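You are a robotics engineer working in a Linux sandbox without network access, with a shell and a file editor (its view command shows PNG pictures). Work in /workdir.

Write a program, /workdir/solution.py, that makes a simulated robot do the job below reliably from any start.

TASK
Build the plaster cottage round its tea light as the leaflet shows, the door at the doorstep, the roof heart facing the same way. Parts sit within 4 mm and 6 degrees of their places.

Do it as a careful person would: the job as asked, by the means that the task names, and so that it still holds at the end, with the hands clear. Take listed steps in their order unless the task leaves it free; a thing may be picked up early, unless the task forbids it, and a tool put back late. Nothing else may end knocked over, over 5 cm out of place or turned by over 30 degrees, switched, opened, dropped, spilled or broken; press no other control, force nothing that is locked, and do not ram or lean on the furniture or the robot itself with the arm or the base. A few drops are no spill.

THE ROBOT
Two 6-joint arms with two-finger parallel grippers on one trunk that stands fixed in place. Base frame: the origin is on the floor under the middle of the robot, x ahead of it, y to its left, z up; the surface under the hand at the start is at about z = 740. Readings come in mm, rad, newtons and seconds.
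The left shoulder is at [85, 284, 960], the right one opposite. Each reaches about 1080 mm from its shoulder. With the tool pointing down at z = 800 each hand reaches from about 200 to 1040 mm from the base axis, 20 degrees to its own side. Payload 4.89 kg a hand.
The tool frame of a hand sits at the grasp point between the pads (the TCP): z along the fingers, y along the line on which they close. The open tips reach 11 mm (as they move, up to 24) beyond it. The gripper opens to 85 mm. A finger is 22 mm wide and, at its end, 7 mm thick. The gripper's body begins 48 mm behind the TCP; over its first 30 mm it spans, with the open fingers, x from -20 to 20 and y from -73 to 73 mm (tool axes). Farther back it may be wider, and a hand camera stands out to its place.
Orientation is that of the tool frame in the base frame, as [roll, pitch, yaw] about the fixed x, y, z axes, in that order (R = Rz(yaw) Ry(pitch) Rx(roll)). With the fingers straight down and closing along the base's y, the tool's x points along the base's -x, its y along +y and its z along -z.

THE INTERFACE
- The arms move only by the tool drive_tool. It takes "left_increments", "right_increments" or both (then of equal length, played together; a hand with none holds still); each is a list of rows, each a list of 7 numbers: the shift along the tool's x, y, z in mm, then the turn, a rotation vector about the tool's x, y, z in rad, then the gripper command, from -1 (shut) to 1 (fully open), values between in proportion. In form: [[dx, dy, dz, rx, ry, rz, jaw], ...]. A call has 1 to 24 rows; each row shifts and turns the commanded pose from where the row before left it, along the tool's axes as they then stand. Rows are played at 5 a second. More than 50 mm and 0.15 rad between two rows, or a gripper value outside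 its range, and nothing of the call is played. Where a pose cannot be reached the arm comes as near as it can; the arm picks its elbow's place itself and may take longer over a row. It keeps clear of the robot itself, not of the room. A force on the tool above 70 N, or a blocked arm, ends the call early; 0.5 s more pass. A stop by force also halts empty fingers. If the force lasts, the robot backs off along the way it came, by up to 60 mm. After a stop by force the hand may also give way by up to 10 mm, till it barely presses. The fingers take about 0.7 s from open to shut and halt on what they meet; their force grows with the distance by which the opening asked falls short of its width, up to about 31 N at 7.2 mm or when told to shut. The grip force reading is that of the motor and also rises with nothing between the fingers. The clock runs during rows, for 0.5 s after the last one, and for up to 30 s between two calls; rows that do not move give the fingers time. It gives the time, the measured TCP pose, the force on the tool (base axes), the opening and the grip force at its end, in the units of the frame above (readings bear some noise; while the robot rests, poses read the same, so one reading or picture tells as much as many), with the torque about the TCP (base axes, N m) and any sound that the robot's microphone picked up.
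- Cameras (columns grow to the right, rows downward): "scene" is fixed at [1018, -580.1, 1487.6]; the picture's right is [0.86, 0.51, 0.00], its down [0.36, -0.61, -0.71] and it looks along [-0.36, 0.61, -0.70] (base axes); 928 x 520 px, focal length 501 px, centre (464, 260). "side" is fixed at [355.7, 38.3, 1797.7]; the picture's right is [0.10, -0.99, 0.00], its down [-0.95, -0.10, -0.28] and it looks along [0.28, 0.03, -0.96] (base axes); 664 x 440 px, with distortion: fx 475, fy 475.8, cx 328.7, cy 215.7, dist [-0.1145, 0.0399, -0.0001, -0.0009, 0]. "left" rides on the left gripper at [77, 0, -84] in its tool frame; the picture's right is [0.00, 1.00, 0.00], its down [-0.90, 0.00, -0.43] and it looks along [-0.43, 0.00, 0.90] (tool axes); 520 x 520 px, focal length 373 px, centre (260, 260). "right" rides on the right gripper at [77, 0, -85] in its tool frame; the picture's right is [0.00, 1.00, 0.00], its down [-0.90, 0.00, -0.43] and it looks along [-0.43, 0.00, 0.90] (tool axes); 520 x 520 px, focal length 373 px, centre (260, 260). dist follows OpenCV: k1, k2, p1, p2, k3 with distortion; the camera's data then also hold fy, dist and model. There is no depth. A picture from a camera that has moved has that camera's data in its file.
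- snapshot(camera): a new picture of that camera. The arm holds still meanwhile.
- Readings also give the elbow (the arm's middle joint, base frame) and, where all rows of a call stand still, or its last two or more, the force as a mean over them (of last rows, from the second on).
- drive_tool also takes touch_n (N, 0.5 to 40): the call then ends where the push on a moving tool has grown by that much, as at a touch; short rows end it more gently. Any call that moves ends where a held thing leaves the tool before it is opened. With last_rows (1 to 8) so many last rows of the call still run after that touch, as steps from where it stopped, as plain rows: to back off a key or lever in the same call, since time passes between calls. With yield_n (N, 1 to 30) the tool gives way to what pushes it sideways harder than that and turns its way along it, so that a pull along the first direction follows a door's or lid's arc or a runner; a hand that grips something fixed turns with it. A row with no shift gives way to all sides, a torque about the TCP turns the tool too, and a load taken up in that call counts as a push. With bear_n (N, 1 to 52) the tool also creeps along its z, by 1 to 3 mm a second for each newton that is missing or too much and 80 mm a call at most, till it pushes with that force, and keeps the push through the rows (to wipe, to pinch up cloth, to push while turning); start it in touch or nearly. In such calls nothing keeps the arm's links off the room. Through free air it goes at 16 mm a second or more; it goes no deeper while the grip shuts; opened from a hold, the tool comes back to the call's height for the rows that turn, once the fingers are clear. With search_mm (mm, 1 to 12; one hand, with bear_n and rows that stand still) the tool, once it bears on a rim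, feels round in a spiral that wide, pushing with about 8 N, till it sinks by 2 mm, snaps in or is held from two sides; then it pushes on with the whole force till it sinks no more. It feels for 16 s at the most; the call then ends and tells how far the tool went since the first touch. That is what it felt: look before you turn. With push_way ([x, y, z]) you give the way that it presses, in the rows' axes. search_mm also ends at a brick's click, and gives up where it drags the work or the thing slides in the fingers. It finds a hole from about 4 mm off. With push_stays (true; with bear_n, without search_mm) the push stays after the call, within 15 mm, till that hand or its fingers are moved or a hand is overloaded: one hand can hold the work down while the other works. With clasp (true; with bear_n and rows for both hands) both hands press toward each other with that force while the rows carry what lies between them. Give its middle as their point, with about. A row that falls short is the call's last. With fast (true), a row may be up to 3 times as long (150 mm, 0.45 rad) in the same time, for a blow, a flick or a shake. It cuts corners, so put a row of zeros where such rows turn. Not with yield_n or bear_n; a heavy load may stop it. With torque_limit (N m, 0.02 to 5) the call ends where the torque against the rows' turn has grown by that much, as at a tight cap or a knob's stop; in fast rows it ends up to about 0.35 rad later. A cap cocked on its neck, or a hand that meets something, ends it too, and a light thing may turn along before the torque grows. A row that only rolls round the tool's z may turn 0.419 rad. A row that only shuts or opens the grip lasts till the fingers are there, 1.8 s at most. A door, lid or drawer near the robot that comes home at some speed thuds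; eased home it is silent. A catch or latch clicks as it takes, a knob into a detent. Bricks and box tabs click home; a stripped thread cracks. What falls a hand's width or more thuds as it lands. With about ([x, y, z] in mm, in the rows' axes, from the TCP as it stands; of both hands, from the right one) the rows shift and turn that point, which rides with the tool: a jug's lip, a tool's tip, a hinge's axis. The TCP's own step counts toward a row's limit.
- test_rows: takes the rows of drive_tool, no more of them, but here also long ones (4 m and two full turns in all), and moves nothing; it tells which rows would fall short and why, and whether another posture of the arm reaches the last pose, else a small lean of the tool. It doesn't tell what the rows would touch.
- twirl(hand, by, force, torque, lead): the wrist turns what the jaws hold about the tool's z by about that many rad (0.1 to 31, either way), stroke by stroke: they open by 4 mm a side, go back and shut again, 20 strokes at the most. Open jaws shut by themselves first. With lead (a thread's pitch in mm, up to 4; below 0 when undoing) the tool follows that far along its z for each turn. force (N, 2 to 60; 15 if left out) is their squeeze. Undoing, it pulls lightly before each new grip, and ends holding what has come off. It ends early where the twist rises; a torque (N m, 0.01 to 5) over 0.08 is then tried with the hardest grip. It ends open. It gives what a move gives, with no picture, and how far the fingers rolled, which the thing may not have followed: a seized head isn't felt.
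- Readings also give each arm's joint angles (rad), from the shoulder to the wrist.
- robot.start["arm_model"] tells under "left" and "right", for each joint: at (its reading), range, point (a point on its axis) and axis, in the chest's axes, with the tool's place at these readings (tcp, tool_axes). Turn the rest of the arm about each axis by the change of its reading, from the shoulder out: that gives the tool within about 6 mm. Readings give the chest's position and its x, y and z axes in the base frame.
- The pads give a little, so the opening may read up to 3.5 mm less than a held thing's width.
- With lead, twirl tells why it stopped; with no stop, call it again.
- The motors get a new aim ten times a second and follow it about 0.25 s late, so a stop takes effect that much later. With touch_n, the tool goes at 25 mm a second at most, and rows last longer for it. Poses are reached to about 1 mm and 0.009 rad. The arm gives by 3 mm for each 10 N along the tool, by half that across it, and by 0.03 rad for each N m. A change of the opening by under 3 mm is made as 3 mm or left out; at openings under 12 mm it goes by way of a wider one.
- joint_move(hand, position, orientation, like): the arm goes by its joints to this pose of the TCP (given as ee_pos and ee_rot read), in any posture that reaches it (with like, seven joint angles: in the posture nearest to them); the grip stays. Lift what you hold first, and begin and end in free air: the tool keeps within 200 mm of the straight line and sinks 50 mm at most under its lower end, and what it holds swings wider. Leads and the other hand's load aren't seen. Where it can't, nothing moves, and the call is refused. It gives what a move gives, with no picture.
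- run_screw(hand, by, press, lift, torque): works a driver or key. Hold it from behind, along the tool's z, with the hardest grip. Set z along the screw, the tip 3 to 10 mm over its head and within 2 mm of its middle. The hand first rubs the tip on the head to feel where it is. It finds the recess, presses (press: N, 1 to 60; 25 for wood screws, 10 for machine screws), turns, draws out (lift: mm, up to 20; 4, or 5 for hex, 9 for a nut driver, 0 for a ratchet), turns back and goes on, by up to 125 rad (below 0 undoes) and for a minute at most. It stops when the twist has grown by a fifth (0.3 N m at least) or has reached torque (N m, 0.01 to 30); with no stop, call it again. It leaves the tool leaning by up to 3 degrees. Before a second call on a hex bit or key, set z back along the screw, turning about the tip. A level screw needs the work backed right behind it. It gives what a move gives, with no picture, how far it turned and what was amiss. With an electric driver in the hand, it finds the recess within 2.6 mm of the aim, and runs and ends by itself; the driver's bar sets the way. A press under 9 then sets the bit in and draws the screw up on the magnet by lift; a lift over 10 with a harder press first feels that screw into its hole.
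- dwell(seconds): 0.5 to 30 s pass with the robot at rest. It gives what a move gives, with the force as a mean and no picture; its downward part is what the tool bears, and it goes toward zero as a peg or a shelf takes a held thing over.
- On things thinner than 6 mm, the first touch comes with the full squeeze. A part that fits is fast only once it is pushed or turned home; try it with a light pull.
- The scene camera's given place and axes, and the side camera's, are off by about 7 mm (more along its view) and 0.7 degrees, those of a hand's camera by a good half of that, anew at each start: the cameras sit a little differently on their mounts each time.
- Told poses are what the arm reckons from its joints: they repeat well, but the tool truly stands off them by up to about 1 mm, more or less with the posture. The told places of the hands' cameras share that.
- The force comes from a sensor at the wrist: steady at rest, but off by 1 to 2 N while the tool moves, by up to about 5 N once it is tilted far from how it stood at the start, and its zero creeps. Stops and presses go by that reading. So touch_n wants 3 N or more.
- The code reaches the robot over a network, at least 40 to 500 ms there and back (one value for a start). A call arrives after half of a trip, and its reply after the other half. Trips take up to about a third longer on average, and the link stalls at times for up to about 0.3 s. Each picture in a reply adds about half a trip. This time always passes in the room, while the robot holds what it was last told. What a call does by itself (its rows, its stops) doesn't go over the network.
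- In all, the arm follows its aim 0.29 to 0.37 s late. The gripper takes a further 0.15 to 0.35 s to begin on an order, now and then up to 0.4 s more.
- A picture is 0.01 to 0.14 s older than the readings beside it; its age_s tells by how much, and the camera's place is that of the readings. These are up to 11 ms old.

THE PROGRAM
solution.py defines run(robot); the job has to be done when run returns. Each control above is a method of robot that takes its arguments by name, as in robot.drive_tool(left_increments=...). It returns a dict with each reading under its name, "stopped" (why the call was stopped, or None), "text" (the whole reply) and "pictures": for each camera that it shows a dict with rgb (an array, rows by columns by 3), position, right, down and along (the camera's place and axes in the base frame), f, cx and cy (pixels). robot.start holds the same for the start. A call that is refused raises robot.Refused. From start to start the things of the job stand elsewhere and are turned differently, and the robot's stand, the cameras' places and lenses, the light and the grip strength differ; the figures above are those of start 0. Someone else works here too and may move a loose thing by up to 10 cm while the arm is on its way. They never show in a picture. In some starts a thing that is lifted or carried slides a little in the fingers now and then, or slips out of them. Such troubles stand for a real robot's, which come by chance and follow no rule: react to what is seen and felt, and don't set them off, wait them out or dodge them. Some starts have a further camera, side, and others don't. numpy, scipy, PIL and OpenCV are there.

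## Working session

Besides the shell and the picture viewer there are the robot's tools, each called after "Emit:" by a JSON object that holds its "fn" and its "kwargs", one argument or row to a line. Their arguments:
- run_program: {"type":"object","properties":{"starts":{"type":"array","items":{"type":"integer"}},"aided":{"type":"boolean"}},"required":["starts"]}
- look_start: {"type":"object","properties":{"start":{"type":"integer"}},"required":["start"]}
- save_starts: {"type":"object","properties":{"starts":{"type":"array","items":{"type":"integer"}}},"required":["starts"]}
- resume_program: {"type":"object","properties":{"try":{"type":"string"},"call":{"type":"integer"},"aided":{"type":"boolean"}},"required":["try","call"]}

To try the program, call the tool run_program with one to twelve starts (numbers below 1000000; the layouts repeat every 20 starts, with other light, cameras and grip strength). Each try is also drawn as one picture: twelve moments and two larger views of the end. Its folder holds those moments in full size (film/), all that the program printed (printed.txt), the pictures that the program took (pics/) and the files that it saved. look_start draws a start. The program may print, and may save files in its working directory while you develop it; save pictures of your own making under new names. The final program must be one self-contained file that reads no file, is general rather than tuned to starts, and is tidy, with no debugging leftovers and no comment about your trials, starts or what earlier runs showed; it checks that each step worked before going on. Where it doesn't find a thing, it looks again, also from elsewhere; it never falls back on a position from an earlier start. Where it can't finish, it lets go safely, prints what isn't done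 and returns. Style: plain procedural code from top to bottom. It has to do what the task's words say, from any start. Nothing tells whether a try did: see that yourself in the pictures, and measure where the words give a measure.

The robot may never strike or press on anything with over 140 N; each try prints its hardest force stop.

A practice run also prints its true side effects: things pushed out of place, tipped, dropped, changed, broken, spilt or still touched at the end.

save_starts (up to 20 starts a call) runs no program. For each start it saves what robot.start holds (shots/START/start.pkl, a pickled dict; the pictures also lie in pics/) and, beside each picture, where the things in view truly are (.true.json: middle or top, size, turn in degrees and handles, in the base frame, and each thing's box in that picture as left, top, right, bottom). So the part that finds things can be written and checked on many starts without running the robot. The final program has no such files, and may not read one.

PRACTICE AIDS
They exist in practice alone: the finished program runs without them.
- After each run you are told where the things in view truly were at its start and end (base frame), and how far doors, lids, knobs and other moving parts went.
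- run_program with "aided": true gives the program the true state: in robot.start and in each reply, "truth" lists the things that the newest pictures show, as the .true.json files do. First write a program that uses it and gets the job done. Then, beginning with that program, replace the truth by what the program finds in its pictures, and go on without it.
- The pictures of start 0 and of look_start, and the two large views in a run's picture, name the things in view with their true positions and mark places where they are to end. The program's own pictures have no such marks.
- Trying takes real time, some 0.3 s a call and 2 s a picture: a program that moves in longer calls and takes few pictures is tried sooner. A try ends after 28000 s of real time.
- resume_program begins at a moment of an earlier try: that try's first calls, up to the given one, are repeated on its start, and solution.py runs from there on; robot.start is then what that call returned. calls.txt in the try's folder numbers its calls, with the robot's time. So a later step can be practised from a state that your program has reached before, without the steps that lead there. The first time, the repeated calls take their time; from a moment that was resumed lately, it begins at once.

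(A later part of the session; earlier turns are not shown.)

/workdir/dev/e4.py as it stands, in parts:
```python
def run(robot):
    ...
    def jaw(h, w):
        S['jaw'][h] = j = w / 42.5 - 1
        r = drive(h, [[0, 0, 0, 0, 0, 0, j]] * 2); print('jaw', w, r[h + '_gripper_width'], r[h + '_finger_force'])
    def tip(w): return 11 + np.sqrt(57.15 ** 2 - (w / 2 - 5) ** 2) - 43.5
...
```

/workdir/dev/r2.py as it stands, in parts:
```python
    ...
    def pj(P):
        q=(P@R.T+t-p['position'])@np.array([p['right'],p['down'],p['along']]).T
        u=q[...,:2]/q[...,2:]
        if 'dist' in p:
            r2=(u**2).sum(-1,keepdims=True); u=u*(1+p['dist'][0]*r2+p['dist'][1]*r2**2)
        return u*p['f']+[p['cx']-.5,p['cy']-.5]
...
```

View /workdir/dev/m.png

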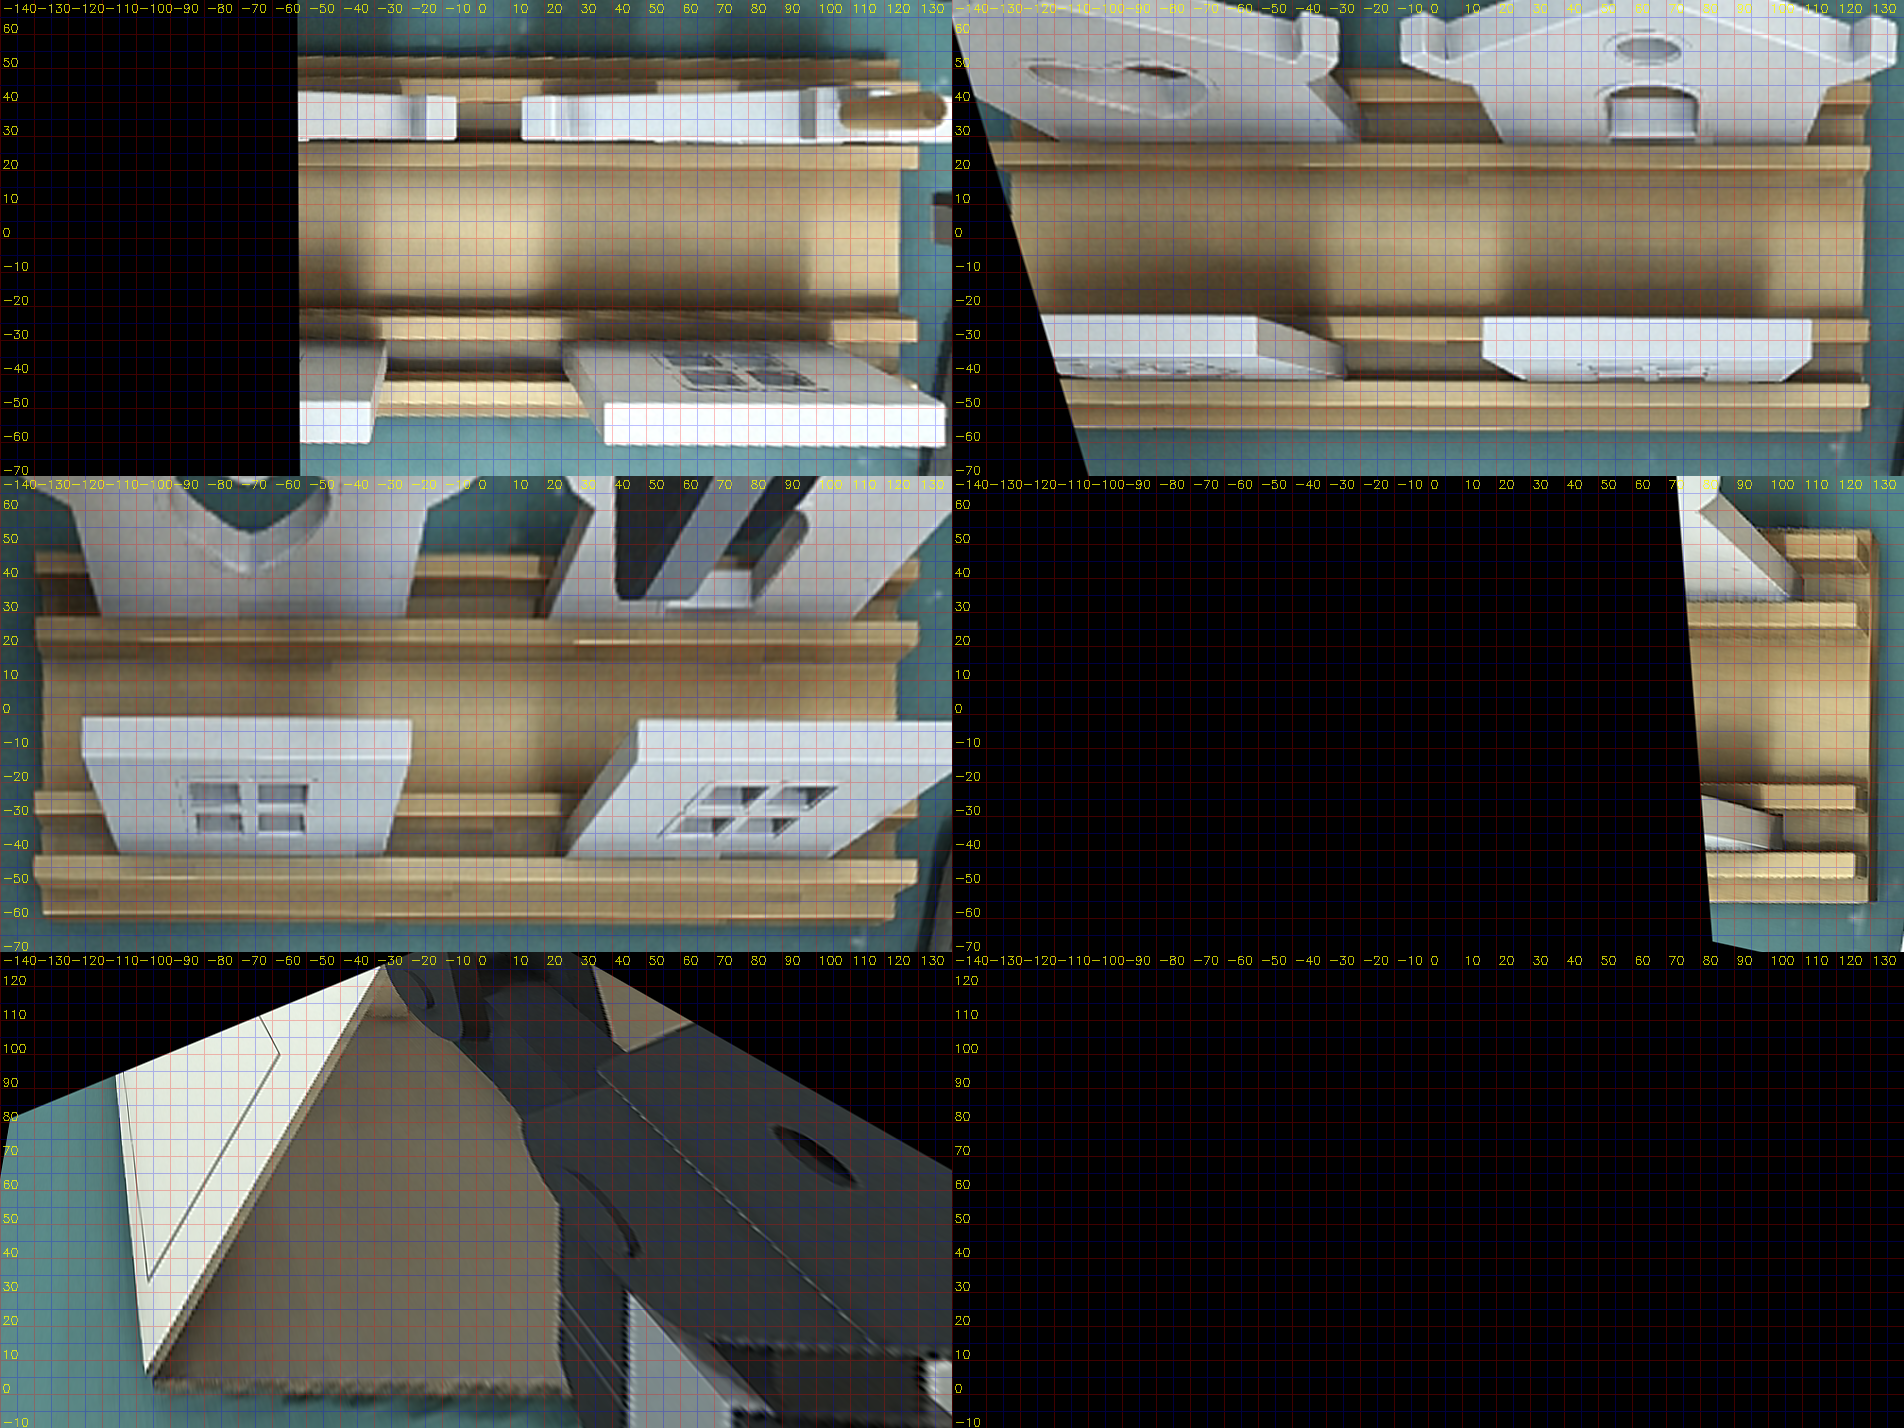

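View /workdir/dev/m2.png

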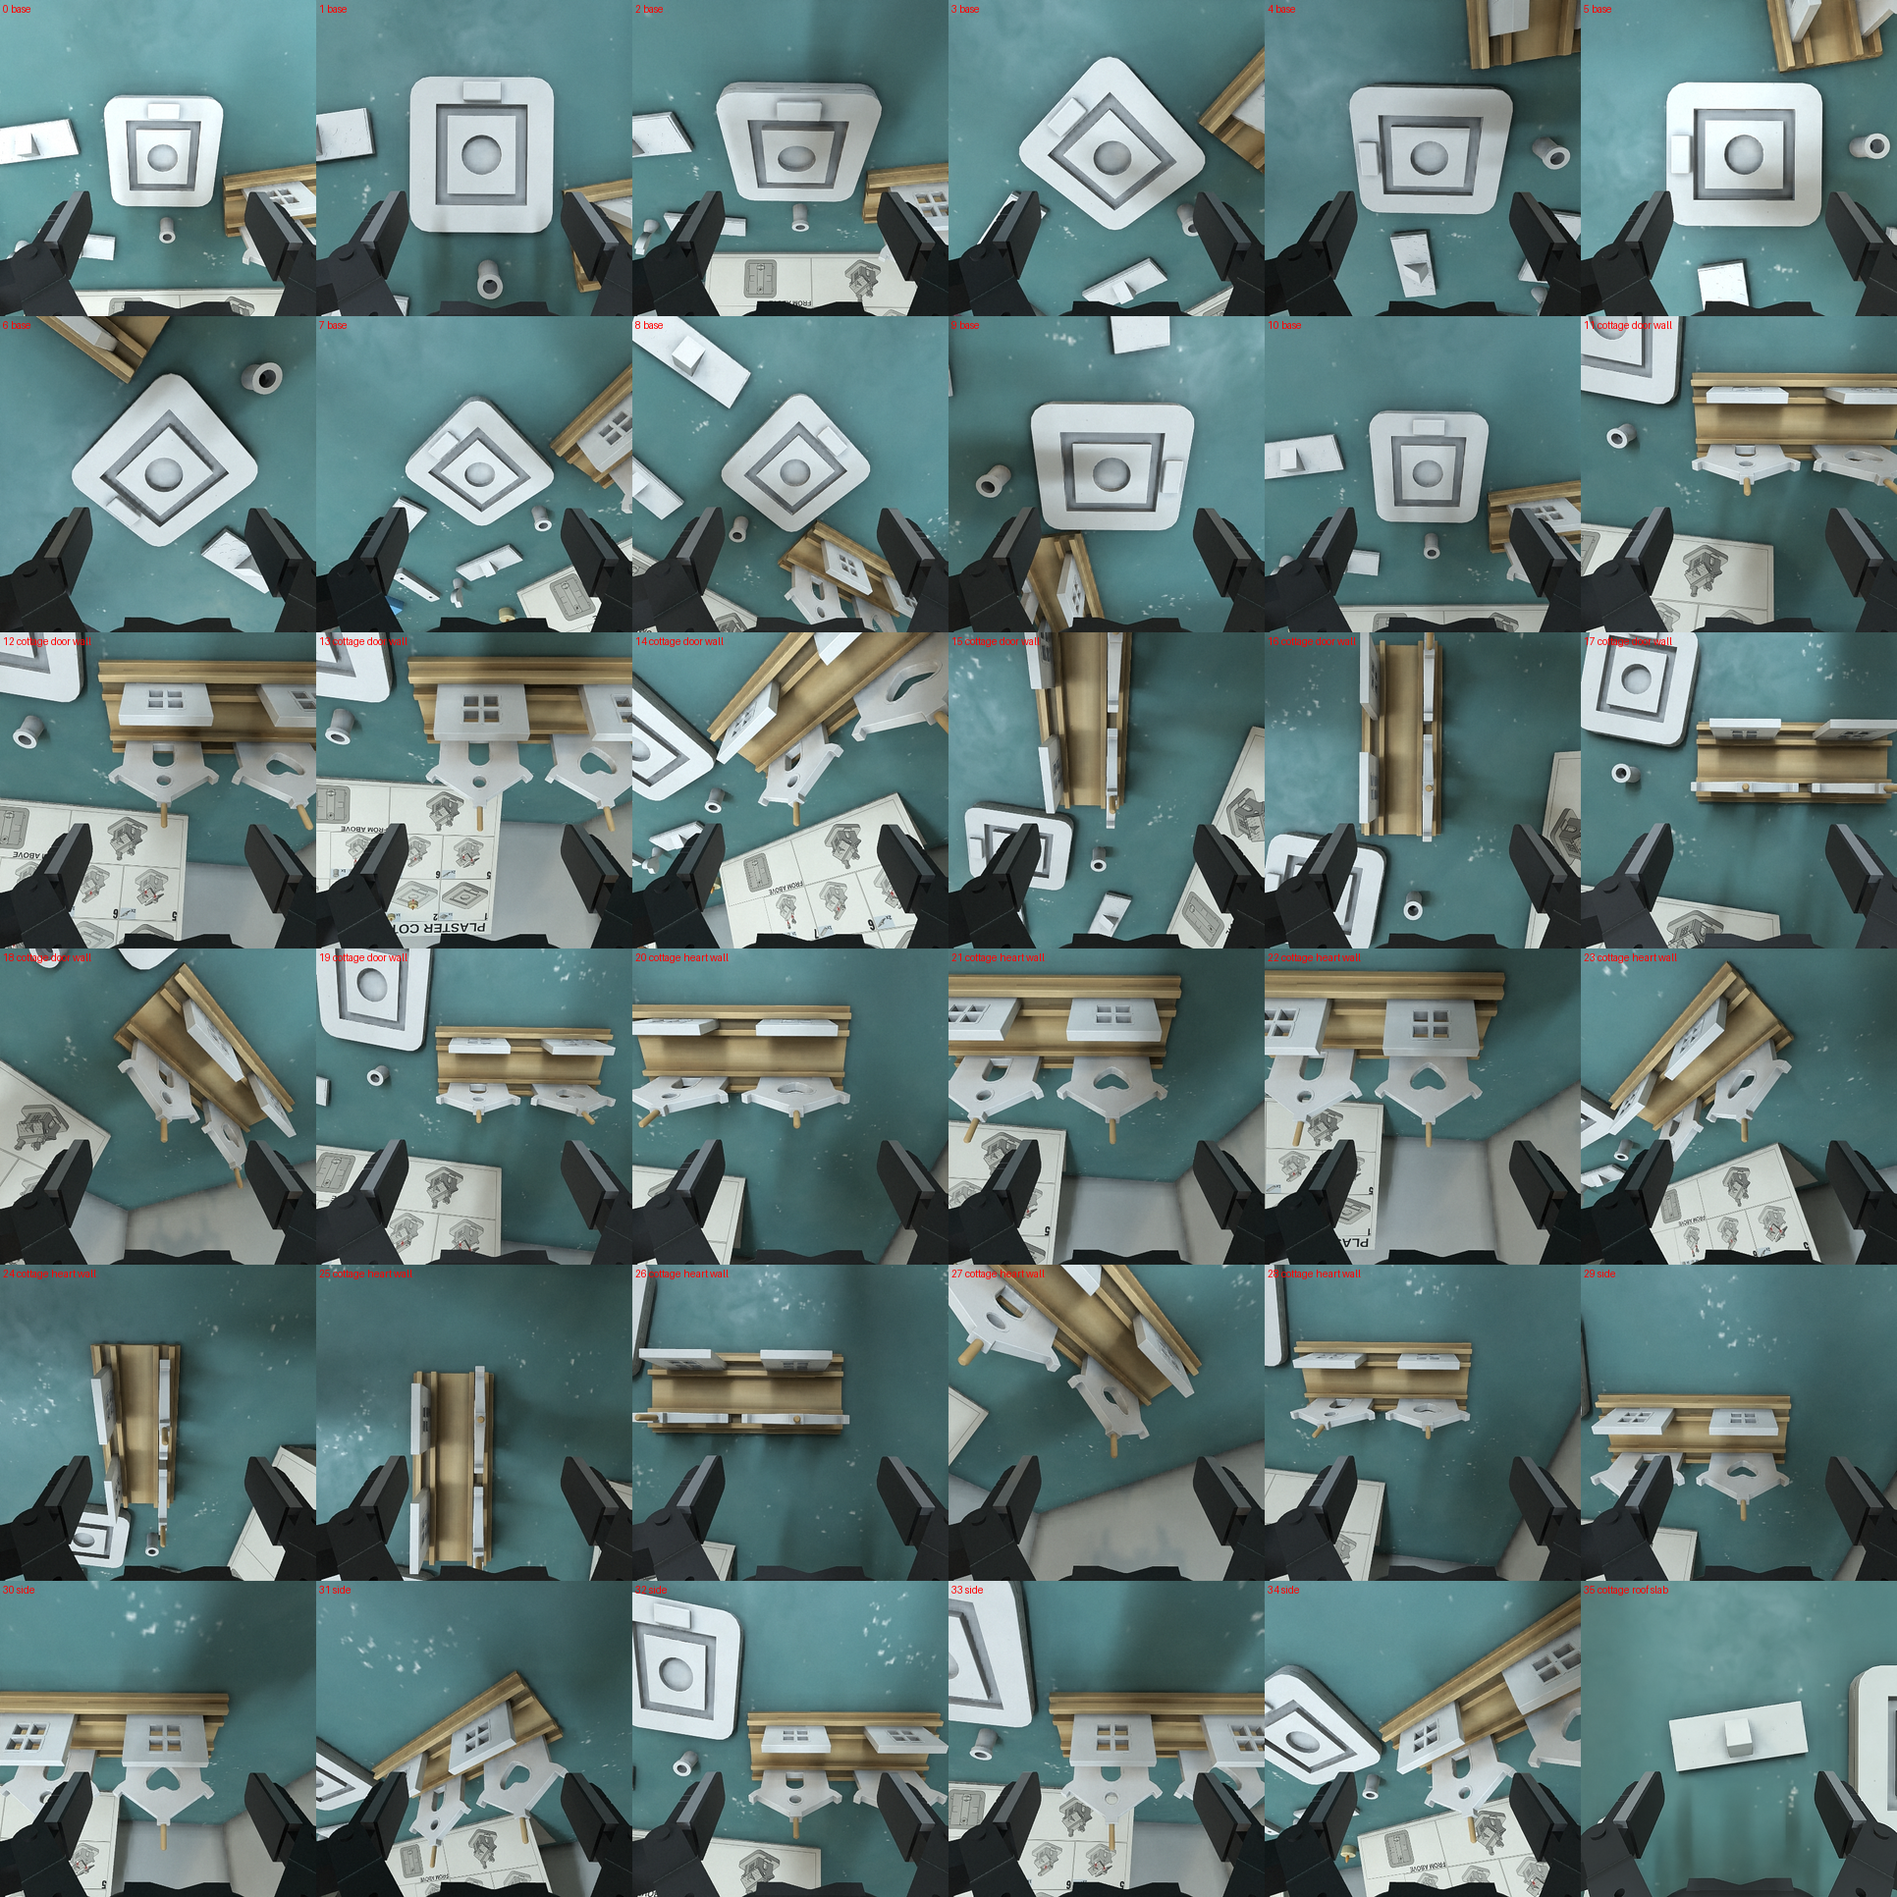

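```bash
mkdir -p /workdir/src && cd /workdir && cat > src/1_geometry.py <<'E'
"""Builds the plaster cottage round its tea light.

Every thing on the table is known by its shape. The hand cameras find the things by fitting
the edges of those shapes to their pictures. Each part is looked at before it is gripped,
measured again in the fingers above its place, eased home by feel and checked afterwards.
Lengths are in mm, angles in degrees, poses are 4 x 4 matrices.
"""
import functools
import itertools

import cv2
import numpy as np
from scipy import ndimage
from scipy.optimize import least_squares
from scipy.spatial import ConvexHull
from scipy.spatial.transform import Rotation

HANDS = ("left", "right")
TABLE = 740.0


# ---------------------------------------------------------------- poses

def shift(x=0.0, y=0.0, z=0.0):
    pose = np.eye(4)
    pose[:3, 3] = x, y, z
    return pose


def turn(axis, degrees):
    i, j = {"x": (1, 2), "y": (2, 0), "z": (0, 1)}[axis]
    c, s = np.cos(np.radians(degrees)), np.sin(np.radians(degrees))
    pose = np.eye(4)
    pose[i, i], pose[i, j], pose[j, i], pose[j, j] = c, -s, s, c
    return pose


def twist(six):
    """The pose of a shift and a rotation vector."""
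    pose = shift(*six[:3])
    pose[:3, :3] = Rotation.from_rotvec(six[3:6], degrees=True).as_matrix()
    return pose


def untwist(pose):
    return np.r_[pose[:3, 3], Rotation.from_matrix(pose[:3, :3]).as_rotvec(degrees=True)]


def inverse(pose):
    result = np.eye(4)
    result[:3, :3] = pose[:3, :3].T
    result[:3, 3] = -pose[:3, 3] @ pose[:3, :3]
    return result


def apply(pose, points):
    return np.asarray(points, float) @ pose[:3, :3].T + pose[:3, 3]


def apart(a, b):
    """The distance and the angle between two poses."""
    cosine = (np.sum(a[:3, :3] * b[:3, :3]) - 1) / 2
    return np.linalg.norm(a[:3, 3] - b[:3, 3]), np.degrees(np.arccos(np.clip(cosine, -1, 1)))


def unit(vectors):
    return vectors / (np.linalg.norm(vectors, axis=-1, keepdims=True) + 1e-12)


DOWN = turn("y", 180)


# ---------------------------------------------------------------- shapes

def box(x0, x1, y0, y1, z0, z1):
    return np.array(list(itertools.product((x0, x1), (y0, y1), (z0, z1))), float)


def ring(radius, z=0.0, x=0.0, y=0.0, count=24):
    angles = np.arange(count) * 2 * np.pi / count
    return np.c_[x + radius * np.cos(angles), y + radius * np.sin(angles), np.full(count, z)]


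def lathe(*profile, count=24):
    return np.vstack([ring(radius, z, count=count) for radius, z in profile])


def upright(outline, half):
    """An outline in the x-z plane, extruded to both sides."""
    return np.array([(x, y, z) for x, z in outline for y in (-half, half)], float)


def mirrored(outline):
    return [(-x, z) for x, z in outline[::-1]]


def rounded(half_x, half_y, radius, z0, z1, steps=4):
    arc = np.linspace(0, np.pi / 2, steps + 1)
    corner = np.c_[half_x - radius * (1 - np.cos(arc)), half_y - radius * (1 - np.sin(arc))]
    return np.array([(sx * x, sy * y, z) for x, y in corner for sx in (-1, 1) for sy in (-1, 1) for z in (z0, z1)])


def openings(outline, half):
    """The rims of an opening through a wall, on both of its faces."""
    return [(np.array([(x, side * half, z) for x, z in outline], float), (0, side, 0)) for side in (-1, 1)]


def make_shape(solids, rims=(), spacing=2.5):
    """A union of convex solids, with points along its edges and along the rims of its openings."""
    planes, edges = [], []
    for number, corners in enumerate(solids):
        hull = ConvexHull(corners)
        faces, face_of = np.unique(hull.equations.round(5), axis=0, return_inverse=True)
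        face_of = face_of.ravel()
        planes.append(faces)
        for i, k in itertools.product(range(len(face_of)), range(3)):
            j = hull.neighbors[i, k]
            if j > i and face_of[i] != face_of[j]:
                a, b = corners[np.delete(hull.simplices[i], k)]
                edges.append((a, b, faces[face_of[i], :3], faces[face_of[j], :3], number))
    for loop, normal in rims:
        edges += [(a, b, normal, normal, -1) for a, b in zip(loop, np.roll(loop, 1, 0))]
    rows = []
    for a, b, first, second, number in edges:
        count = max(1, int(round(np.linalg.norm(b - a) / spacing)))
        rows += [np.r_[a + (b - a) * (k + 0.5) / count, unit(b - a), first, second, number] for k in range(count)]
    rows = np.array(rows)
    corners = np.vstack(solids)
    low, high = corners.min(0), corners.max(0)
    shape = {"planes": np.vstack(planes), "starts": np.cumsum([0] + [len(p) for p in planes[:-1]]),
             "corners": corners, "middle": (low + high) / 2, "radius": np.linalg.norm(high - low) / 2}
    buried = solid_gaps(shape, rows[:, :3]) < 0.05
    buried &= (rows[:, 12:] != np.arange(len(solids))) & (rows[:, 12:] >= 0)
    rows = rows[~buried.any(1)]
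    shape.update(points=rows[:, :3], tangents=rows[:, 3:6], first=rows[:, 6:9], second=rows[:, 9:12],
                 sharp=(rows[:, 12] < 0) | (np.sum(rows[:, 6:9] * rows[:, 9:12], 1) < 0.75))
    return shape


def solid_gaps(shape, points):
    """How far each point lies outside each solid of the shape (negative inside)."""
    heights = points @ shape["planes"][:, :3].T + shape["planes"][:, 3]
    return np.maximum.reduceat(heights, shape["starts"], axis=1)


def hides(shape, eye, points, grow):
    """For each point, whether the shape, grown by a margin, stands between it and the eye."""
    a = shape["planes"][:, :3] @ eye + shape["planes"][:, 3] - grow
    b = points @ shape["planes"][:, :3].T + shape["planes"][:, 3] - grow
    crossing = a / (a - b + 1e-12)
    enter = np.where(a > 0, np.where(b > 0, 2.0, crossing), 0.0)
    leave = np.where((a <= 0) & (b > 0), crossing, 1.0)
    return (np.maximum.reduceat(enter, shape["starts"], axis=1)
            < np.minimum.reduceat(leave, shape["starts"], axis=1)).any(1)


def gap(shape, pose, others, limit=25.0):
    """The smallest distance, up to a limit, from a shape to a list of (shape, pose)."""
    middle = apply(pose, shape["middle"])
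    for other, other_pose in others:
        if np.linalg.norm(apply(other_pose, other["middle"]) - middle) > shape["radius"] + other["radius"] + limit:
            continue
        relative = inverse(other_pose) @ pose
        for points, target in ((apply(relative, shape["points"]), other),
                               (apply(inverse(relative), other["points"]), shape)):
            near = np.all((points > target["corners"].min(0) - limit) & (points < target["corners"].max(0) + limit), 1)
            if near.any():
                limit = min(limit, solid_gaps(target, points[near]).min())
    return limit


def gable(rims):
    body = [(45, 0), (45, 50), (48, 52.1), (48, 63), (7, 91.7)]
    lug = [(45, 50), (52, 55), (58.7, 64.5), (52.5, 68.7), (48, 63)]
    core = [body[0], (45, 65.1), body[-1]]
    wing = [(45, 50), (48, 63), (45, 65.1)]
    solids = [upright(part, 5) for part in (core + mirrored(core), lug, mirrored(lug), wing, mirrored(wing))]
    solids += [box(-7, 7, -5, 5, 91.7, 99), lathe((3, 99), (3, 122), (1.2, 124.5), count=12)]
    return make_shape(solids, rims)


def base_shape():
    plate = rounded(72, 78, 20, 0, 20)
    front = np.vstack([plate[plate[:, 1] < 0], box(-72, 72, -58, -50.8, 0, 20)])
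    solids = [front, front * (1, -1, 1), box(45.8, 72, -50.8, 50.8, 0, 20), box(-72, -45.8, -50.8, 50.8, 0, 20),
              box(-45.8, 45.8, -50.8, 50.8, 0, FLOOR), box(-34.2, 34.2, -39.2, 39.2, FLOOR, 20),
              box(-19, 19, -72, -54, 20, 25)]
    return make_shape(solids, [(ring(19.8, 20, count=36), (0, 0, 1))], 3.5)


FLOOR = 12.0
ARCH = [(12 * np.cos(a), 39 + 12 * np.sin(a)) for a in np.linspace(0, np.pi, 9)]
HALF_WINDOW = [(0, 28), (8, 33), (16, 42), (20, 51), (18, 58), (13, 61.5), (7, 61), (0, 56)]
HALF_HEART = [(0, 18), (7, 22), (14, 30), (17.7, 39), (16, 45), (12, 47.8), (7, 47), (0, 43)]
PANES = [[(x, z), (x + 12, z), (x + 12, z + 12), (x, z + 12)] for x in (-14.5, 2.5) for z in (22.5, 39.5)]
SHAPES = {
    "base": base_shape(),
    "light": make_shape([lathe((19, 0), (19, 18.5), (17.5, 20), count=32),
                         lathe((3, 20), (4.2, 26), (0.5, 38), count=10)]),
    "door wall": gable(openings([(-12, 12), (12, 12)] + ARCH, 5) + openings(ring(7, count=12)[:, :2] + (0, 71), 5)),
    "heart wall": gable(openings(HALF_WINDOW + mirrored(HALF_WINDOW)[1:-1], 5)),
    "side wall": make_shape([box(-39, 39, -5, 5, 0, 64)], [rim for pane in PANES for rim in openings(pane, 5)]),
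    "slab": make_shape([box(-14, 14, -38.5, 38.5, 0, 5), box(-24, 24, -62, 62, 5, 12),
                        upright([(-16, 12), (7, 28), (18, 12)], 11)]),
    "beam": make_shape([rounded(14, 62, 5, 0, 13, 3)],
                       [(ring(4.1, z, 0, y, 12), (0, 0, z - 1)) for y in (-45, 45) for z in (0, 13)]),
    "heart": make_shape([lathe((11.3, 0), (11.3, 2.5), (8, 14), (5, 19)),
                         upright(HALF_HEART, 6), upright(mirrored(HALF_HEART), 6)], spacing=2),
    "chimney": make_shape([lathe((11, 0), (10, 26)), lathe((11.4, 26), (11.4, 32))],
                          [(ring(7, 32), (0, 0, 1))], 2),
    "rack": make_shape([box(-130, 130, -55, 55, 0, 8)] + [box(-130, 130, y, y + 6, 8, 18) for y in (-47, -29, 23, 41)],
                       spacing=6),
    "leaflet": make_shape([np.array([(x, y, z) for x in (-210, 210) for y, z in ((-96.5, 0), (47, 265), (96.5, 0))])],
                          spacing=6),
}


def fingertip(width):
    """How far the fingertips reach beyond the TCP at an opening."""
    return np.sqrt(57.15 ** 2 - (width / 2 - 5) ** 2) - 32.4


@functools.lru_cache(maxsize=None)
def gripper(width):
    """The hand in its tool frame; the camera is the last solid."""
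    half, tip = width / 2, fingertip(width)
    finger = [box(-11, 11, half, half + 7, tip - 37.5, tip), box(-7.5, 7.5, half + 7, half + 13, tip - 37.5, tip - 6),
              np.vstack([box(-18, 18, half, half + 14, tip - 42, tip - 37.5), box(-20, 20, 6, 21, -86, -70)]),
              np.vstack([box(-14, 14, half + 12, half + 31, tip - 52, tip - 42),
                         box(-14, 14, 40, 64 + width * 0.11, -78, -55)])]
    body = [np.vstack([box(-15, 15, -22, 22, -60, -48), box(-15, 15, -43, 43, -100, -78)]),
            lathe((38, -100), (40, -240), count=12), box(-56, -30, -18, 18, -122, -82),
            np.vstack([box(36, 38, -8, 8, -126, -114), box(72, 101, -15, 15, -116, -86)])]
    return make_shape(finger + [part * (1, -1, 1) for part in finger] + body, spacing=6)


E
cat > src/2_vision.py <<'E'
# ---------------------------------------------------------------- fitting shapes to pictures

MOUNT = {hand: np.eye(4) for hand in HANDS}


def camera_pose(view):
    return view["camera"] @ MOUNT[view["hand"]]


def project(view, points):
    """Pixels of points that are given in the camera's frame."""
    return points[..., :2] / np.maximum(points[..., 2:], 1.0) * view["f"] + view["centre"]


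def visible_edges(shape, seat, view, others):
    """Indices and weights of the edge points that the view shows of a shape standing at seat."""
    camera = camera_pose(view)
    eye = apply(inverse(seat), camera[:3, 3])
    towards = eye - shape["points"]
    first, second = np.sum(shape["first"] * towards, 1) > 0, np.sum(shape["second"] * towards, 1) > 0
    points = apply(inverse(camera) @ seat, shape["points"])
    pixels = project(view, points)
    inside = (points[:, 2] > 30) & np.all((pixels > 4) & (pixels < np.array(view["image"].shape[1::-1]) - 5), 1)
    index = np.nonzero(inside & ((first != second) | (shape["sharp"] & first)))[0]
    blockers = [(shape, seat, -0.15), (gripper(round(view["width"])), view["tool"], 1.0)]
    blockers += [(other, pose, 0.6) for other, pose in others]
    for other, pose, grow in blockers:
        if len(index):
            local = apply(inverse(pose) @ seat, shape["points"][index])
            index = index[~hides(other, apply(inverse(pose), camera[:3, 3]), local, grow)]
    return index, np.where(first != second, 1.0, 0.5)[index]


def edge_peaks(view, pixels, normals, span):
    """The strongest picture edges across each pixel: their offsets along the normal and their strengths."""
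    offsets = np.arange(-span - 1, span + 1.1, 0.5)
    profile = 0
    for sideways in (-1.2, 0, 1.2):
        line = (pixels + sideways * normals[:, ::-1] * (1, -1))[:, None] + offsets[:, None] * normals[:, None]
        profile = profile + cv2.remap(view["image"], line.astype(np.float32), None, cv2.INTER_LINEAR,
                                      borderMode=cv2.BORDER_REPLICATE)
    slope = np.linalg.norm(ndimage.gaussian_filter1d(profile / 3, 1.2, axis=1, order=1), axis=2) * 2 / np.sqrt(3)
    before, here, after = slope[:, :-2], slope[:, 1:-1], slope[:, 2:]
    strength = np.where((here > before) & (here >= after) & (here > 2), here / (here + 8), 0)
    where = offsets[1:-1] + np.clip(0.25 * (after - before) / (2 * here - before - after + 1e-6), -0.25, 0.25)
    best = np.argsort(-strength, axis=1)[:, :3 + span // 4]
    return np.take_along_axis(where, best, 1), np.take_along_axis(strength, best, 1)


def edge_motion(shape, index, view, seat, frame):
    """Pixels and normals of edge points, and how they move with the part's and the camera's twelve freedoms."""
    to_camera = inverse(camera_pose(view))
    points = apply(to_camera @ seat, shape["points"][index])
    tangents = shape["tangents"][index] @ (to_camera @ seat)[:3, :3].T
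    slant = points[:, :2] / points[:, 2:]
    normals = unit((tangents[:, :2] - slant * tangents[:, 2:])[:, ::-1] * (1, -1))
    pull = np.c_[normals, -np.sum(normals * slant, 1)] * view["f"] / points[:, 2:]
    axes, pivot = (to_camera @ frame)[:3, :3], (to_camera @ frame)[:3, 3]
    motion = np.c_[pull @ axes, np.radians(np.cross(points - pivot, pull)) @ axes,
                   -pull, -np.radians(np.cross(points, pull))]
    return project(view, points), normals, motion


def settle(motion, where, strength, weights, step, prior, widths):
    """Pulls the edge points onto the picture edges near them; gives the step and each point's agreement."""
    for width in widths:
        share = strength * np.exp(-0.5 * ((where - (motion @ step)[:, None]) / width) ** 2)
        total = share.sum(1) + 1e-9
        pull = 0.4 * weights * total / (total + 0.15)
        step = np.linalg.solve(motion.T @ (motion * pull[:, None]) + np.eye(len(step)),
                               motion.T @ (pull * (share * where).sum(1) / total) - prior)
    return step, np.max(strength * np.exp(-0.5 * (where - (motion @ step)[:, None]) ** 2), axis=1)


def search(motion, where, strength, weights, span):
    """Tries steps at random over the allowed range; gives the one that puts most points on edges."""
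    some = np.linspace(0, len(motion) - 1, min(len(motion), 350)).astype(int)
    motion, where, strength, weights = motion[some], where[some], strength[some], weights[some]
    width = max(1.2, span / 12)
    offsets = np.arange(-span - 1, span + 2)
    table = np.max(strength[:, None] * np.exp(-0.5 * ((offsets[:, None] - where[:, None]) / width) ** 2), axis=2)
    steps = np.random.default_rng(0).uniform(-2, 2, (2500, motion.shape[1]))
    steps[:500] *= np.linspace(0, 0.5, 500)[:, None]
    columns = np.clip(np.rint(steps @ motion.T).astype(int) + span + 1, 0, len(offsets) - 1)
    scores = table[np.arange(len(motion)), columns] @ weights
    tried = [settle(motion, where, strength, weights, step, 0, (width, width, 1.2, 0.8))
             for step in steps[np.argsort(-scores)[:8]]]
    return max(tried, key=lambda t: t[1] @ weights - 0.25 * t[0] @ t[0])[0]


def fit(shape, pose, sigma, views, others=(), frame=None, holder=None, wide=True):
    """Fits a shape to the edges in the views.

    sigma tells how far the pose may be off along and about the axes of frame (level axes at the
    shape's middle by default); six more values free the camera's mount. With a holder, pose and
    frame are in that hand's tool frame. Gives the pose and the share of its edges that were seen.
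    """
    sigma = np.r_[sigma, np.zeros(12 - len(sigma))]
    free = sigma > 0
    frame = shift(*apply(pose, shape["middle"])) if frame is None else frame
    local, mounts = inverse(frame) @ pose, dict(MOUNT)
    change, support = np.zeros(12), 0.0
    for passage in range(3 if wide else 2):
        seen = []
        for view in views:
            moved = (view["tools"][holder] if holder else np.eye(4)) @ frame @ twist(change)
            index, weights = visible_edges(shape, moved @ local, view, others)
            if len(index):
                seen.append((view, weights, *edge_motion(shape, index, view, moved @ local, moved)))
        if sum(len(s[1]) for s in seen) < 12:
            return pose, 0.0
        weights = np.concatenate([s[1] for s in seen])
        motion = np.vstack([s[4] for s in seen])[:, free] * sigma[free]
        searching = wide and passage == 0
        span = int(np.clip(2.5 * np.percentile(np.linalg.norm(motion, axis=1), 90), 4, 48)) if searching else 4
        where, strength = map(np.vstack, zip(*[edge_peaks(s[0], s[2], s[3], span) for s in seen]))
        step = search(motion, where, strength, weights, span) if searching else np.zeros(free.sum())
        step, agreement = settle(motion, where, strength, weights, step, change[free] / sigma[free],
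                                 (1.5, 1.2, 1.0, 0.7, 0.7))
        change[free] += step * sigma[free]
        support = (agreement > 0.25) @ weights / weights.sum()
        MOUNT[views[0]["hand"]] = mounts[views[0]["hand"]] @ twist(change[6:])
    return frame @ twist(change) @ local, support


E
cat > dev/build.sh <<'E'
#!/bin/sh
cd /workdir; cat src/[0-9]*.py > ${1:-dev/sol.py}
E
chmod +x dev/build.sh; dev/build.sh
cat > dev/tl.py <<'E'
import sys,pickle,numpy as np,cv2,time
sys.path.insert(0,'/workdir/dev')
import sol
from sol import *
np.set_printoptions(precision=2,suppress=True,linewidth=200)
def P(pos,rot):
    T=shift(*pos); T[:3,:3]=Rotation.from_euler('xyz',rot).as_matrix(); return T
def mkview(v):
    p=v['pic']; h=v['hand']; R=np.array([p['right'],p['down'],p['along']]).T
    C=shift(*p['position']); C[:3,:3]=Rotation.from_matrix(R).as_matrix()
    if 'r' in v: tools={k:P(v['r'][k+'_ee_pos'],v['r'][k+'_ee_rot']) for k in HANDS}; w=v['r'][h+'_gripper_width']
    else: tools={h:P(v['pos'],v['rot'])}; w=v['width']
    return dict(hand=h,camera=C,f=p['f'],centre=np.array([p['cx']-.5,p['cy']-.5]),image=p['rgb'].astype(np.float32),tool=tools[h],tools=tools,width=w,tag=v['tag'])
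def load(f): return [mkview(v) for v in pickle.load(open(f,'rb'))]
def usecal():
    C=pickle.load(open('/workdir/dev/cal3.pkl','rb'))
    for h in HANDS: MOUNT[h]=twist(np.r_[C[h][:3],np.degrees(C[h][3:6])])
def show(view,items,others=(),size=640,half=None,allpts=False):
    """items: list of (shape,pose)"""
    pts=[]
    for sh,T in items:
        idx,w=visible_edges(sh,T,view,[o for o in others if o[1] is not T])
        pts.append((project(view,apply(inverse(camera_pose(view))@T,sh['points'][idx])),w))
    if half==0 or not len(pts) or not len(pts[0][0]): c=np.array([260,260.]); half=260
    else:
        lo,hi=pts[0][0].min(0),pts[0][0].max(0); c=(lo+hi)/2; half=half or (hi-lo).max()/2+12
    s=size/2/half
    im=cv2.warpAffine(view['image'].astype(np.uint8),np.array([[s,0,size/2-c[0]*s],[0,s,size/2-c[1]*s]]),(size,size),flags=cv2.INTER_CUBIC)
    for p,w in pts:
        for q,k in zip((p-c)*s+size/2,w): cv2.circle(im,tuple(np.rint(q*8).astype(int)),10,(255,0,0) if k==1 else (0,0,255),-1,cv2.LINE_AA,3)
    return im
def text(im,t): cv2.putText(im,t,(4,16),0,0.5,(255,255,0),1); return im
def save(ims,cols,f='/workdir/dev/m.png'):
    h=max(i.shape[0] for i in ims); w=max(i.shape[1] for i in ims)
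    W=np.zeros((h*((len(ims)+cols-1)//cols),w*cols,3),np.uint8)
    for k,i in enumerate(ims): W[k//cols*h:k//cols*h+i.shape[0],k%cols*w:k%cols*w+i.shape[1]]=i
    cv2.imwrite(f,W[...,::-1])
def at(x,y,yaw,z=740): return shift(x,y,z)@turn('z',yaw)
E
cat > dev/t1.py <<'E'
from tl import *
V=load('runs/003_start7/views.pkl'); usecal()
W={'base':(at(542,93,-90),range(0,11)),'door wall':(at(658,259,-80,748),range(11,20)),'heart wall':(at(636,389,-80,748),range(20,29)),'side wall':(at(567,377,-80,748),range(29,32)),
'slab':(at(526,-85,8),range(35,43)),'beam':(at(664,-213,-101),range(43,51)),'heart':(at(721,-146,-22),range(51,59)),'chimney':(at(668,101,0),range(59,66)),'light':(at(896,-160,0),range(66,74)),'rack':(at(612,318,-80),range(11,35)),'leaflet':(at(927,132,-88),[12,13,14,22,31,34])}
ims=[]
for k,(T,ids) in W.items():
    others=[(SHAPES[j],t[0]) for j,t in W.items() if j!=k]+[(SHAPES['side wall'],at(589,247,-80,748))]
    t0=time.time(); F,s=fit(SHAPES[k],T,(3,3,2,0.3,0.3,2),[V[i] for i in ids],others); print(k,len(SHAPES[k]['points']),untwist(inverse(T)@F),round(s,2),round(time.time()-t0,2))
    for i in ids:
        t0=time.time(); G,s=fit(SHAPES[k],F@twist([4,-3,0,0,0,3]),(4,4,0,0,0,3),[V[i]],others); print('   ',i,untwist(inverse(F)@G),round(s,2),round(time.time()-t0,2))
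    ids=list(ids)
    ims+= [show(V[i],[(SHAPES[k],F)],others,size=490) for i in (ids[1],ids[2])]
save(ims[:12],4); save(ims[12:],4,'dev/m2.png')
E
cd /workdir; PYTHONPATH=dev python3 dev/t1.py
```

```text
Traceback (most recent call last):
  File "/workdir/dev/t1.py", line 1, in <module>
    from tl import *
  File "/workdir/dev/tl.py", line 1, in <module>
    import sys,pickle,numpy as np,cv2,time
ModuleNotFoundError: No module named 'cv2'
```

```bash
cd /workdir; echo $PYTHONPATH; python3 dev/t1.py
```

```text
base 712 [0. 0. 0. 0. 0. 0.] 0.0 0.03
    0 [ 4. -3.  0.  0.  0.  3.] 0.0 0.0
    1 [ 4. -3.  0.  0.  0.  3.] 0.0 0.0
    2 [ 4. -3.  0.  0.  0.  3.] 0.0 0.0
    3 [ 4. -3.  0.  0.  0.  3.] 0.0 0.0
    4 [ 4. -3.  0.  0.  0.  3.] 0.0 0.0
    5 [ 4. -3.  0.  0.  0.  3.] 0.0 0.0
    6 [ 4. -3.  0.  0.  0.  3.] 0.0 0.0
    7 [ 4. -3.  0.  0.  0.  3.] 0.0 0.0
    8 [ 4. -3.  0.  0.  0.  3.] 0.0 0.0
    9 [ 4. -3.  0.  0.  0.  3.] 0.0 0.0
    10 [ 4. -3.  0.  0.  0.  3.] 0.0 0.0
door wall 616 [0. 0. 0. 0. 0. 0.] 0.0 0.01
    11 [ 4. -3.  0.  0.  0.  3.] 0.0 0.0
    12 [ 4. -3.  0.  0.  0.  3.] 0.0 0.0
    13 [ 4. -3.  0.  0.  0.  3.] 0.0 0.0
    14 [ 4. -3.  0.  0.  0.  3.] 0.0 0.0
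    15 [ 4. -3.  0.  0.  0.  3.] 0.0 0.0
    16 [ 4. -3.  0.  0.  0.  3.] 0.0 0.0
    17 [ 4. -3.  0.  0.  0.  3.] 0.0 0.0
    18 [ 4. -3.  0.  0.  0.  3.] 0.0 0.0
    19 [ 4. -3.  0.  0.  0.  3.] 0.0 0.0
heart wall 588 [0. 0. 0. 0. 0. 0.] 0.0 0.01
    20 [ 4. -3.  0.  0.  0.  3.] 0.0 0.0
    21 [ 4. -3.  0.  0.  0.  3.] 0.0 0.0
    22 [ 4. -3.  0.  0.  0.  3.] 0.0 0.0
    23 [ 4. -3.  0.  0.  0.  3.] 0.0 0.0
    24 [ 4. -3.  0.  0.  0.  3.] 0.0 0.0
    25 [ 4. -3.  0.  0.  0.  3.] 0.0 0.0
    26 [ 4. -3.  0.  0.  0.  3.] 0.0 0.0
    27 [ 4. -3.  0.  0.  0.  3.] 0.0 0.0
    28 [ 4. -3.  0.  0.  0.  3.] 0.0 0.0
side wall 404 [0. 0. 0. 0. 0. 0.] 0.0 0.0
    29 [ 4. -3.  0.  0.  0.  3.] 0.0 0.0
    30 [ 4. -3.  0.  0.  0.  3.] 0.0 0.0
    31 [ 4. -3.  0.  0.  0.  3.] 0.0 0.0
slab 427 [0. 0. 0. 0. 0. 0.] 0.0 0.0
    35 [ 4. -3.  0.  0.  0.  3.] 0.0 0.0
    36 [ 4. -3.  0.  0.  0.  3.] 0.0 0.0
    37 [ 4. -3.  0.  0.  0.  3.] 0.0 0.0
    38 [ 4. -3.  0.  0.  0.  3.] 0.0 0.0
    39 [ 4. -3.  0.  0.  0.  3.] 0.0 0.0
    40 [ 4. -3.  0.  0.  0.  3.] 0.0 0.0
    41 [ 4. -3.  0.  0.  0.  3.] 0.0 0.0
    42 [ 4. -3.  0.  0.  0.  3.] 0.0 0.0
beam 364 [0. 0. 0. 0. 0. 0.] 0.0 0.0
    43 [ 4. -3.  0.  0.  0.  3.] 0.0 0.0
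    44 [ 4. -3.  0.  0.  0.  3.] 0.0 0.0
    45 [ 4. -3.  0.  0.  0.  3.] 0.0 0.0
    46 [ 4. -3.  0.  0.  0.  3.] 0.0 0.0
    47 [ 4. -3.  0.  0.  0.  3.] 0.0 0.0
    48 [ 4. -3.  0.  0.  0.  3.] 0.0 0.0
    49 [ 4. -3.  0.  0.  0.  3.] 0.0 0.0
    50 [ 4. -3.  0.  0.  0.  3.] 0.0 0.0
heart 506 [0. 0. 0. 0. 0. 0.] 0.0 0.0
    51 [ 4. -3.  0.  0.  0.  3.] 0.0 0.0
    52 [ 4. -3.  0.  0.  0.  3.] 0.0 0.0
    53 [ 4. -3.  0.  0.  0.  3.] 0.0 0.0
    54 [ 4. -3.  0.  0.  0.  3.] 0.0 0.0
    55 [ 4. -3.  0.  0.  0.  3.] 0.0 0.0
    56 [ 4. -3.  0.  0.  0.  3.] 0.0 0.0
    57 [ 4. -3.  0.  0.  0.  3.] 0.0 0.0
    58 [ 4. -3.  0.  0.  0.  3.] 0.0 0.0
chimney 480 [0. 0. 0. 0. 0. 0.] 0.0 0.0
    59 [ 4. -3.  0.  0.  0.  3.] 0.0 0.0
    60 [ 4. -3.  0.  0.  0.  3.] 0.0 0.0
    61 [ 4. -3.  0.  0.  0.  3.] 0.0 0.0
    62 [ 4. -3.  0.  0.  0.  3.] 0.0 0.0
    63 [ 4. -3.  0.  0.  0.  3.] 0.0 0.0
    64 [ 4. -3.  0.  0.  0.  3.] 0.0 0.0
    65 [ 4. -3.  0.  0.  0.  3.] 0.0 0.0
light 442 [0. 0. 0. 0. 0. 0.] 0.0 0.0
    66 [ 4. -3.  0.  0.  0.  3.] 0.0 0.0
    67 [ 4. -3.  0.  0.  0.  3.] 0.0 0.0
    68 [ 4. -3.  0.  0.  0.  3.] 0.0 0.0
    69 [ 4. -3.  0.  0.  0.  3.] 0.0 0.0
    70 [ 4. -3.  0.  0.  0.  3.] 0.0 0.0
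    71 [ 4. -3.  0.  0.  0.  3.] 0.0 0.0
    72 [ 4. -3.  0.  0.  0.  3.] 0.0 0.0
    73 [ 4. -3.  0.  0.  0.  3.] 0.0 0.0
rack 624 [0. 0. 0. 0. 0. 0.] 0.0 0.02
    11 [ 4. -3.  0.  0.  0.  3.] 0.0 0.0
    12 [ 4. -3.  0.  0.  0.  3.] 0.0 0.0
    13 [ 4. -3.  0.  0.  0.  3.] 0.0 0.0
    14 [ 4. -3.  0.  0.  0.  3.] 0.0 0.0
    15 [ 4. -3.  0.  0.  0.  3.] 0.0 0.0
    16 [ 4. -3.  0.  0.  0.  3.] 0.0 0.0
    17 [ 4. -3.  0.  0.  0.  3.] 0.0 0.0
    18 [ 4. -3.  0.  0.  0.  3.] 0.0 0.0
    19 [ 4. -3.  0.  0.  0.  3.] 0.0 0.0
    20 [ 4. -3.  0.  0.  0.  3.] 0.0 0.0
    21 [ 4. -3.  0.  0.  0.  3.] 0.0 0.0
    22 [ 4. -3.  0.  0.  0.  3.] 0.0 0.0
    23 [ 4. -3.  0.  0.  0.  3.] 0.0 0.0
    24 [ 4. -3.  0.  0.  0.  3.] 0.0 0.0
    25 [ 4. -3.  0.  0.  0.  3.] 0.0 0.0
    26 [ 4. -3.  0.  0.  0.  3.] 0.0 0.0
    27 [ 4. -3.  0.  0.  0.  3.] 0.0 0.0
    28 [ 4. -3.  0.  0.  0.  3.] 0.0 0.0
    29 [ 4. -3.  0.  0.  0.  3.] 0.0 0.0
    30 [ 4. -3.  0.  0.  0.  3.] 0.0 0.0
    31 [ 4. -3.  0.  0.  0.  3.] 0.0 0.0
    32 [ 4. -3.  0.  0.  0.  3.] 0.0 0.0
    33 [ 4. -3.  0.  0.  0.  3.] 0.0 0.0
    34 [ 4. -3.  0.  0.  0.  3.] 0.0 0.0
leaflet 464 [0. 0. 0. 0. 0. 0.] 0.0 0.0
    12 [ 4. -3.  0.  0.  0.  3.] 0.0 0.0
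    13 [ 4. -3.  0.  0.  0.  3.] 0.0 0.0
    14 [ 4. -3.  0.  0.  0.  3.] 0.0 0.0
    22 [ 4. -3.  0.  0.  0.  3.] 0.0 0.0
    31 [ 4. -3.  0.  0.  0.  3.] 0.0 0.0
    34 [ 4. -3.  0.  0.  0.  3.] 0.0 0.0
```

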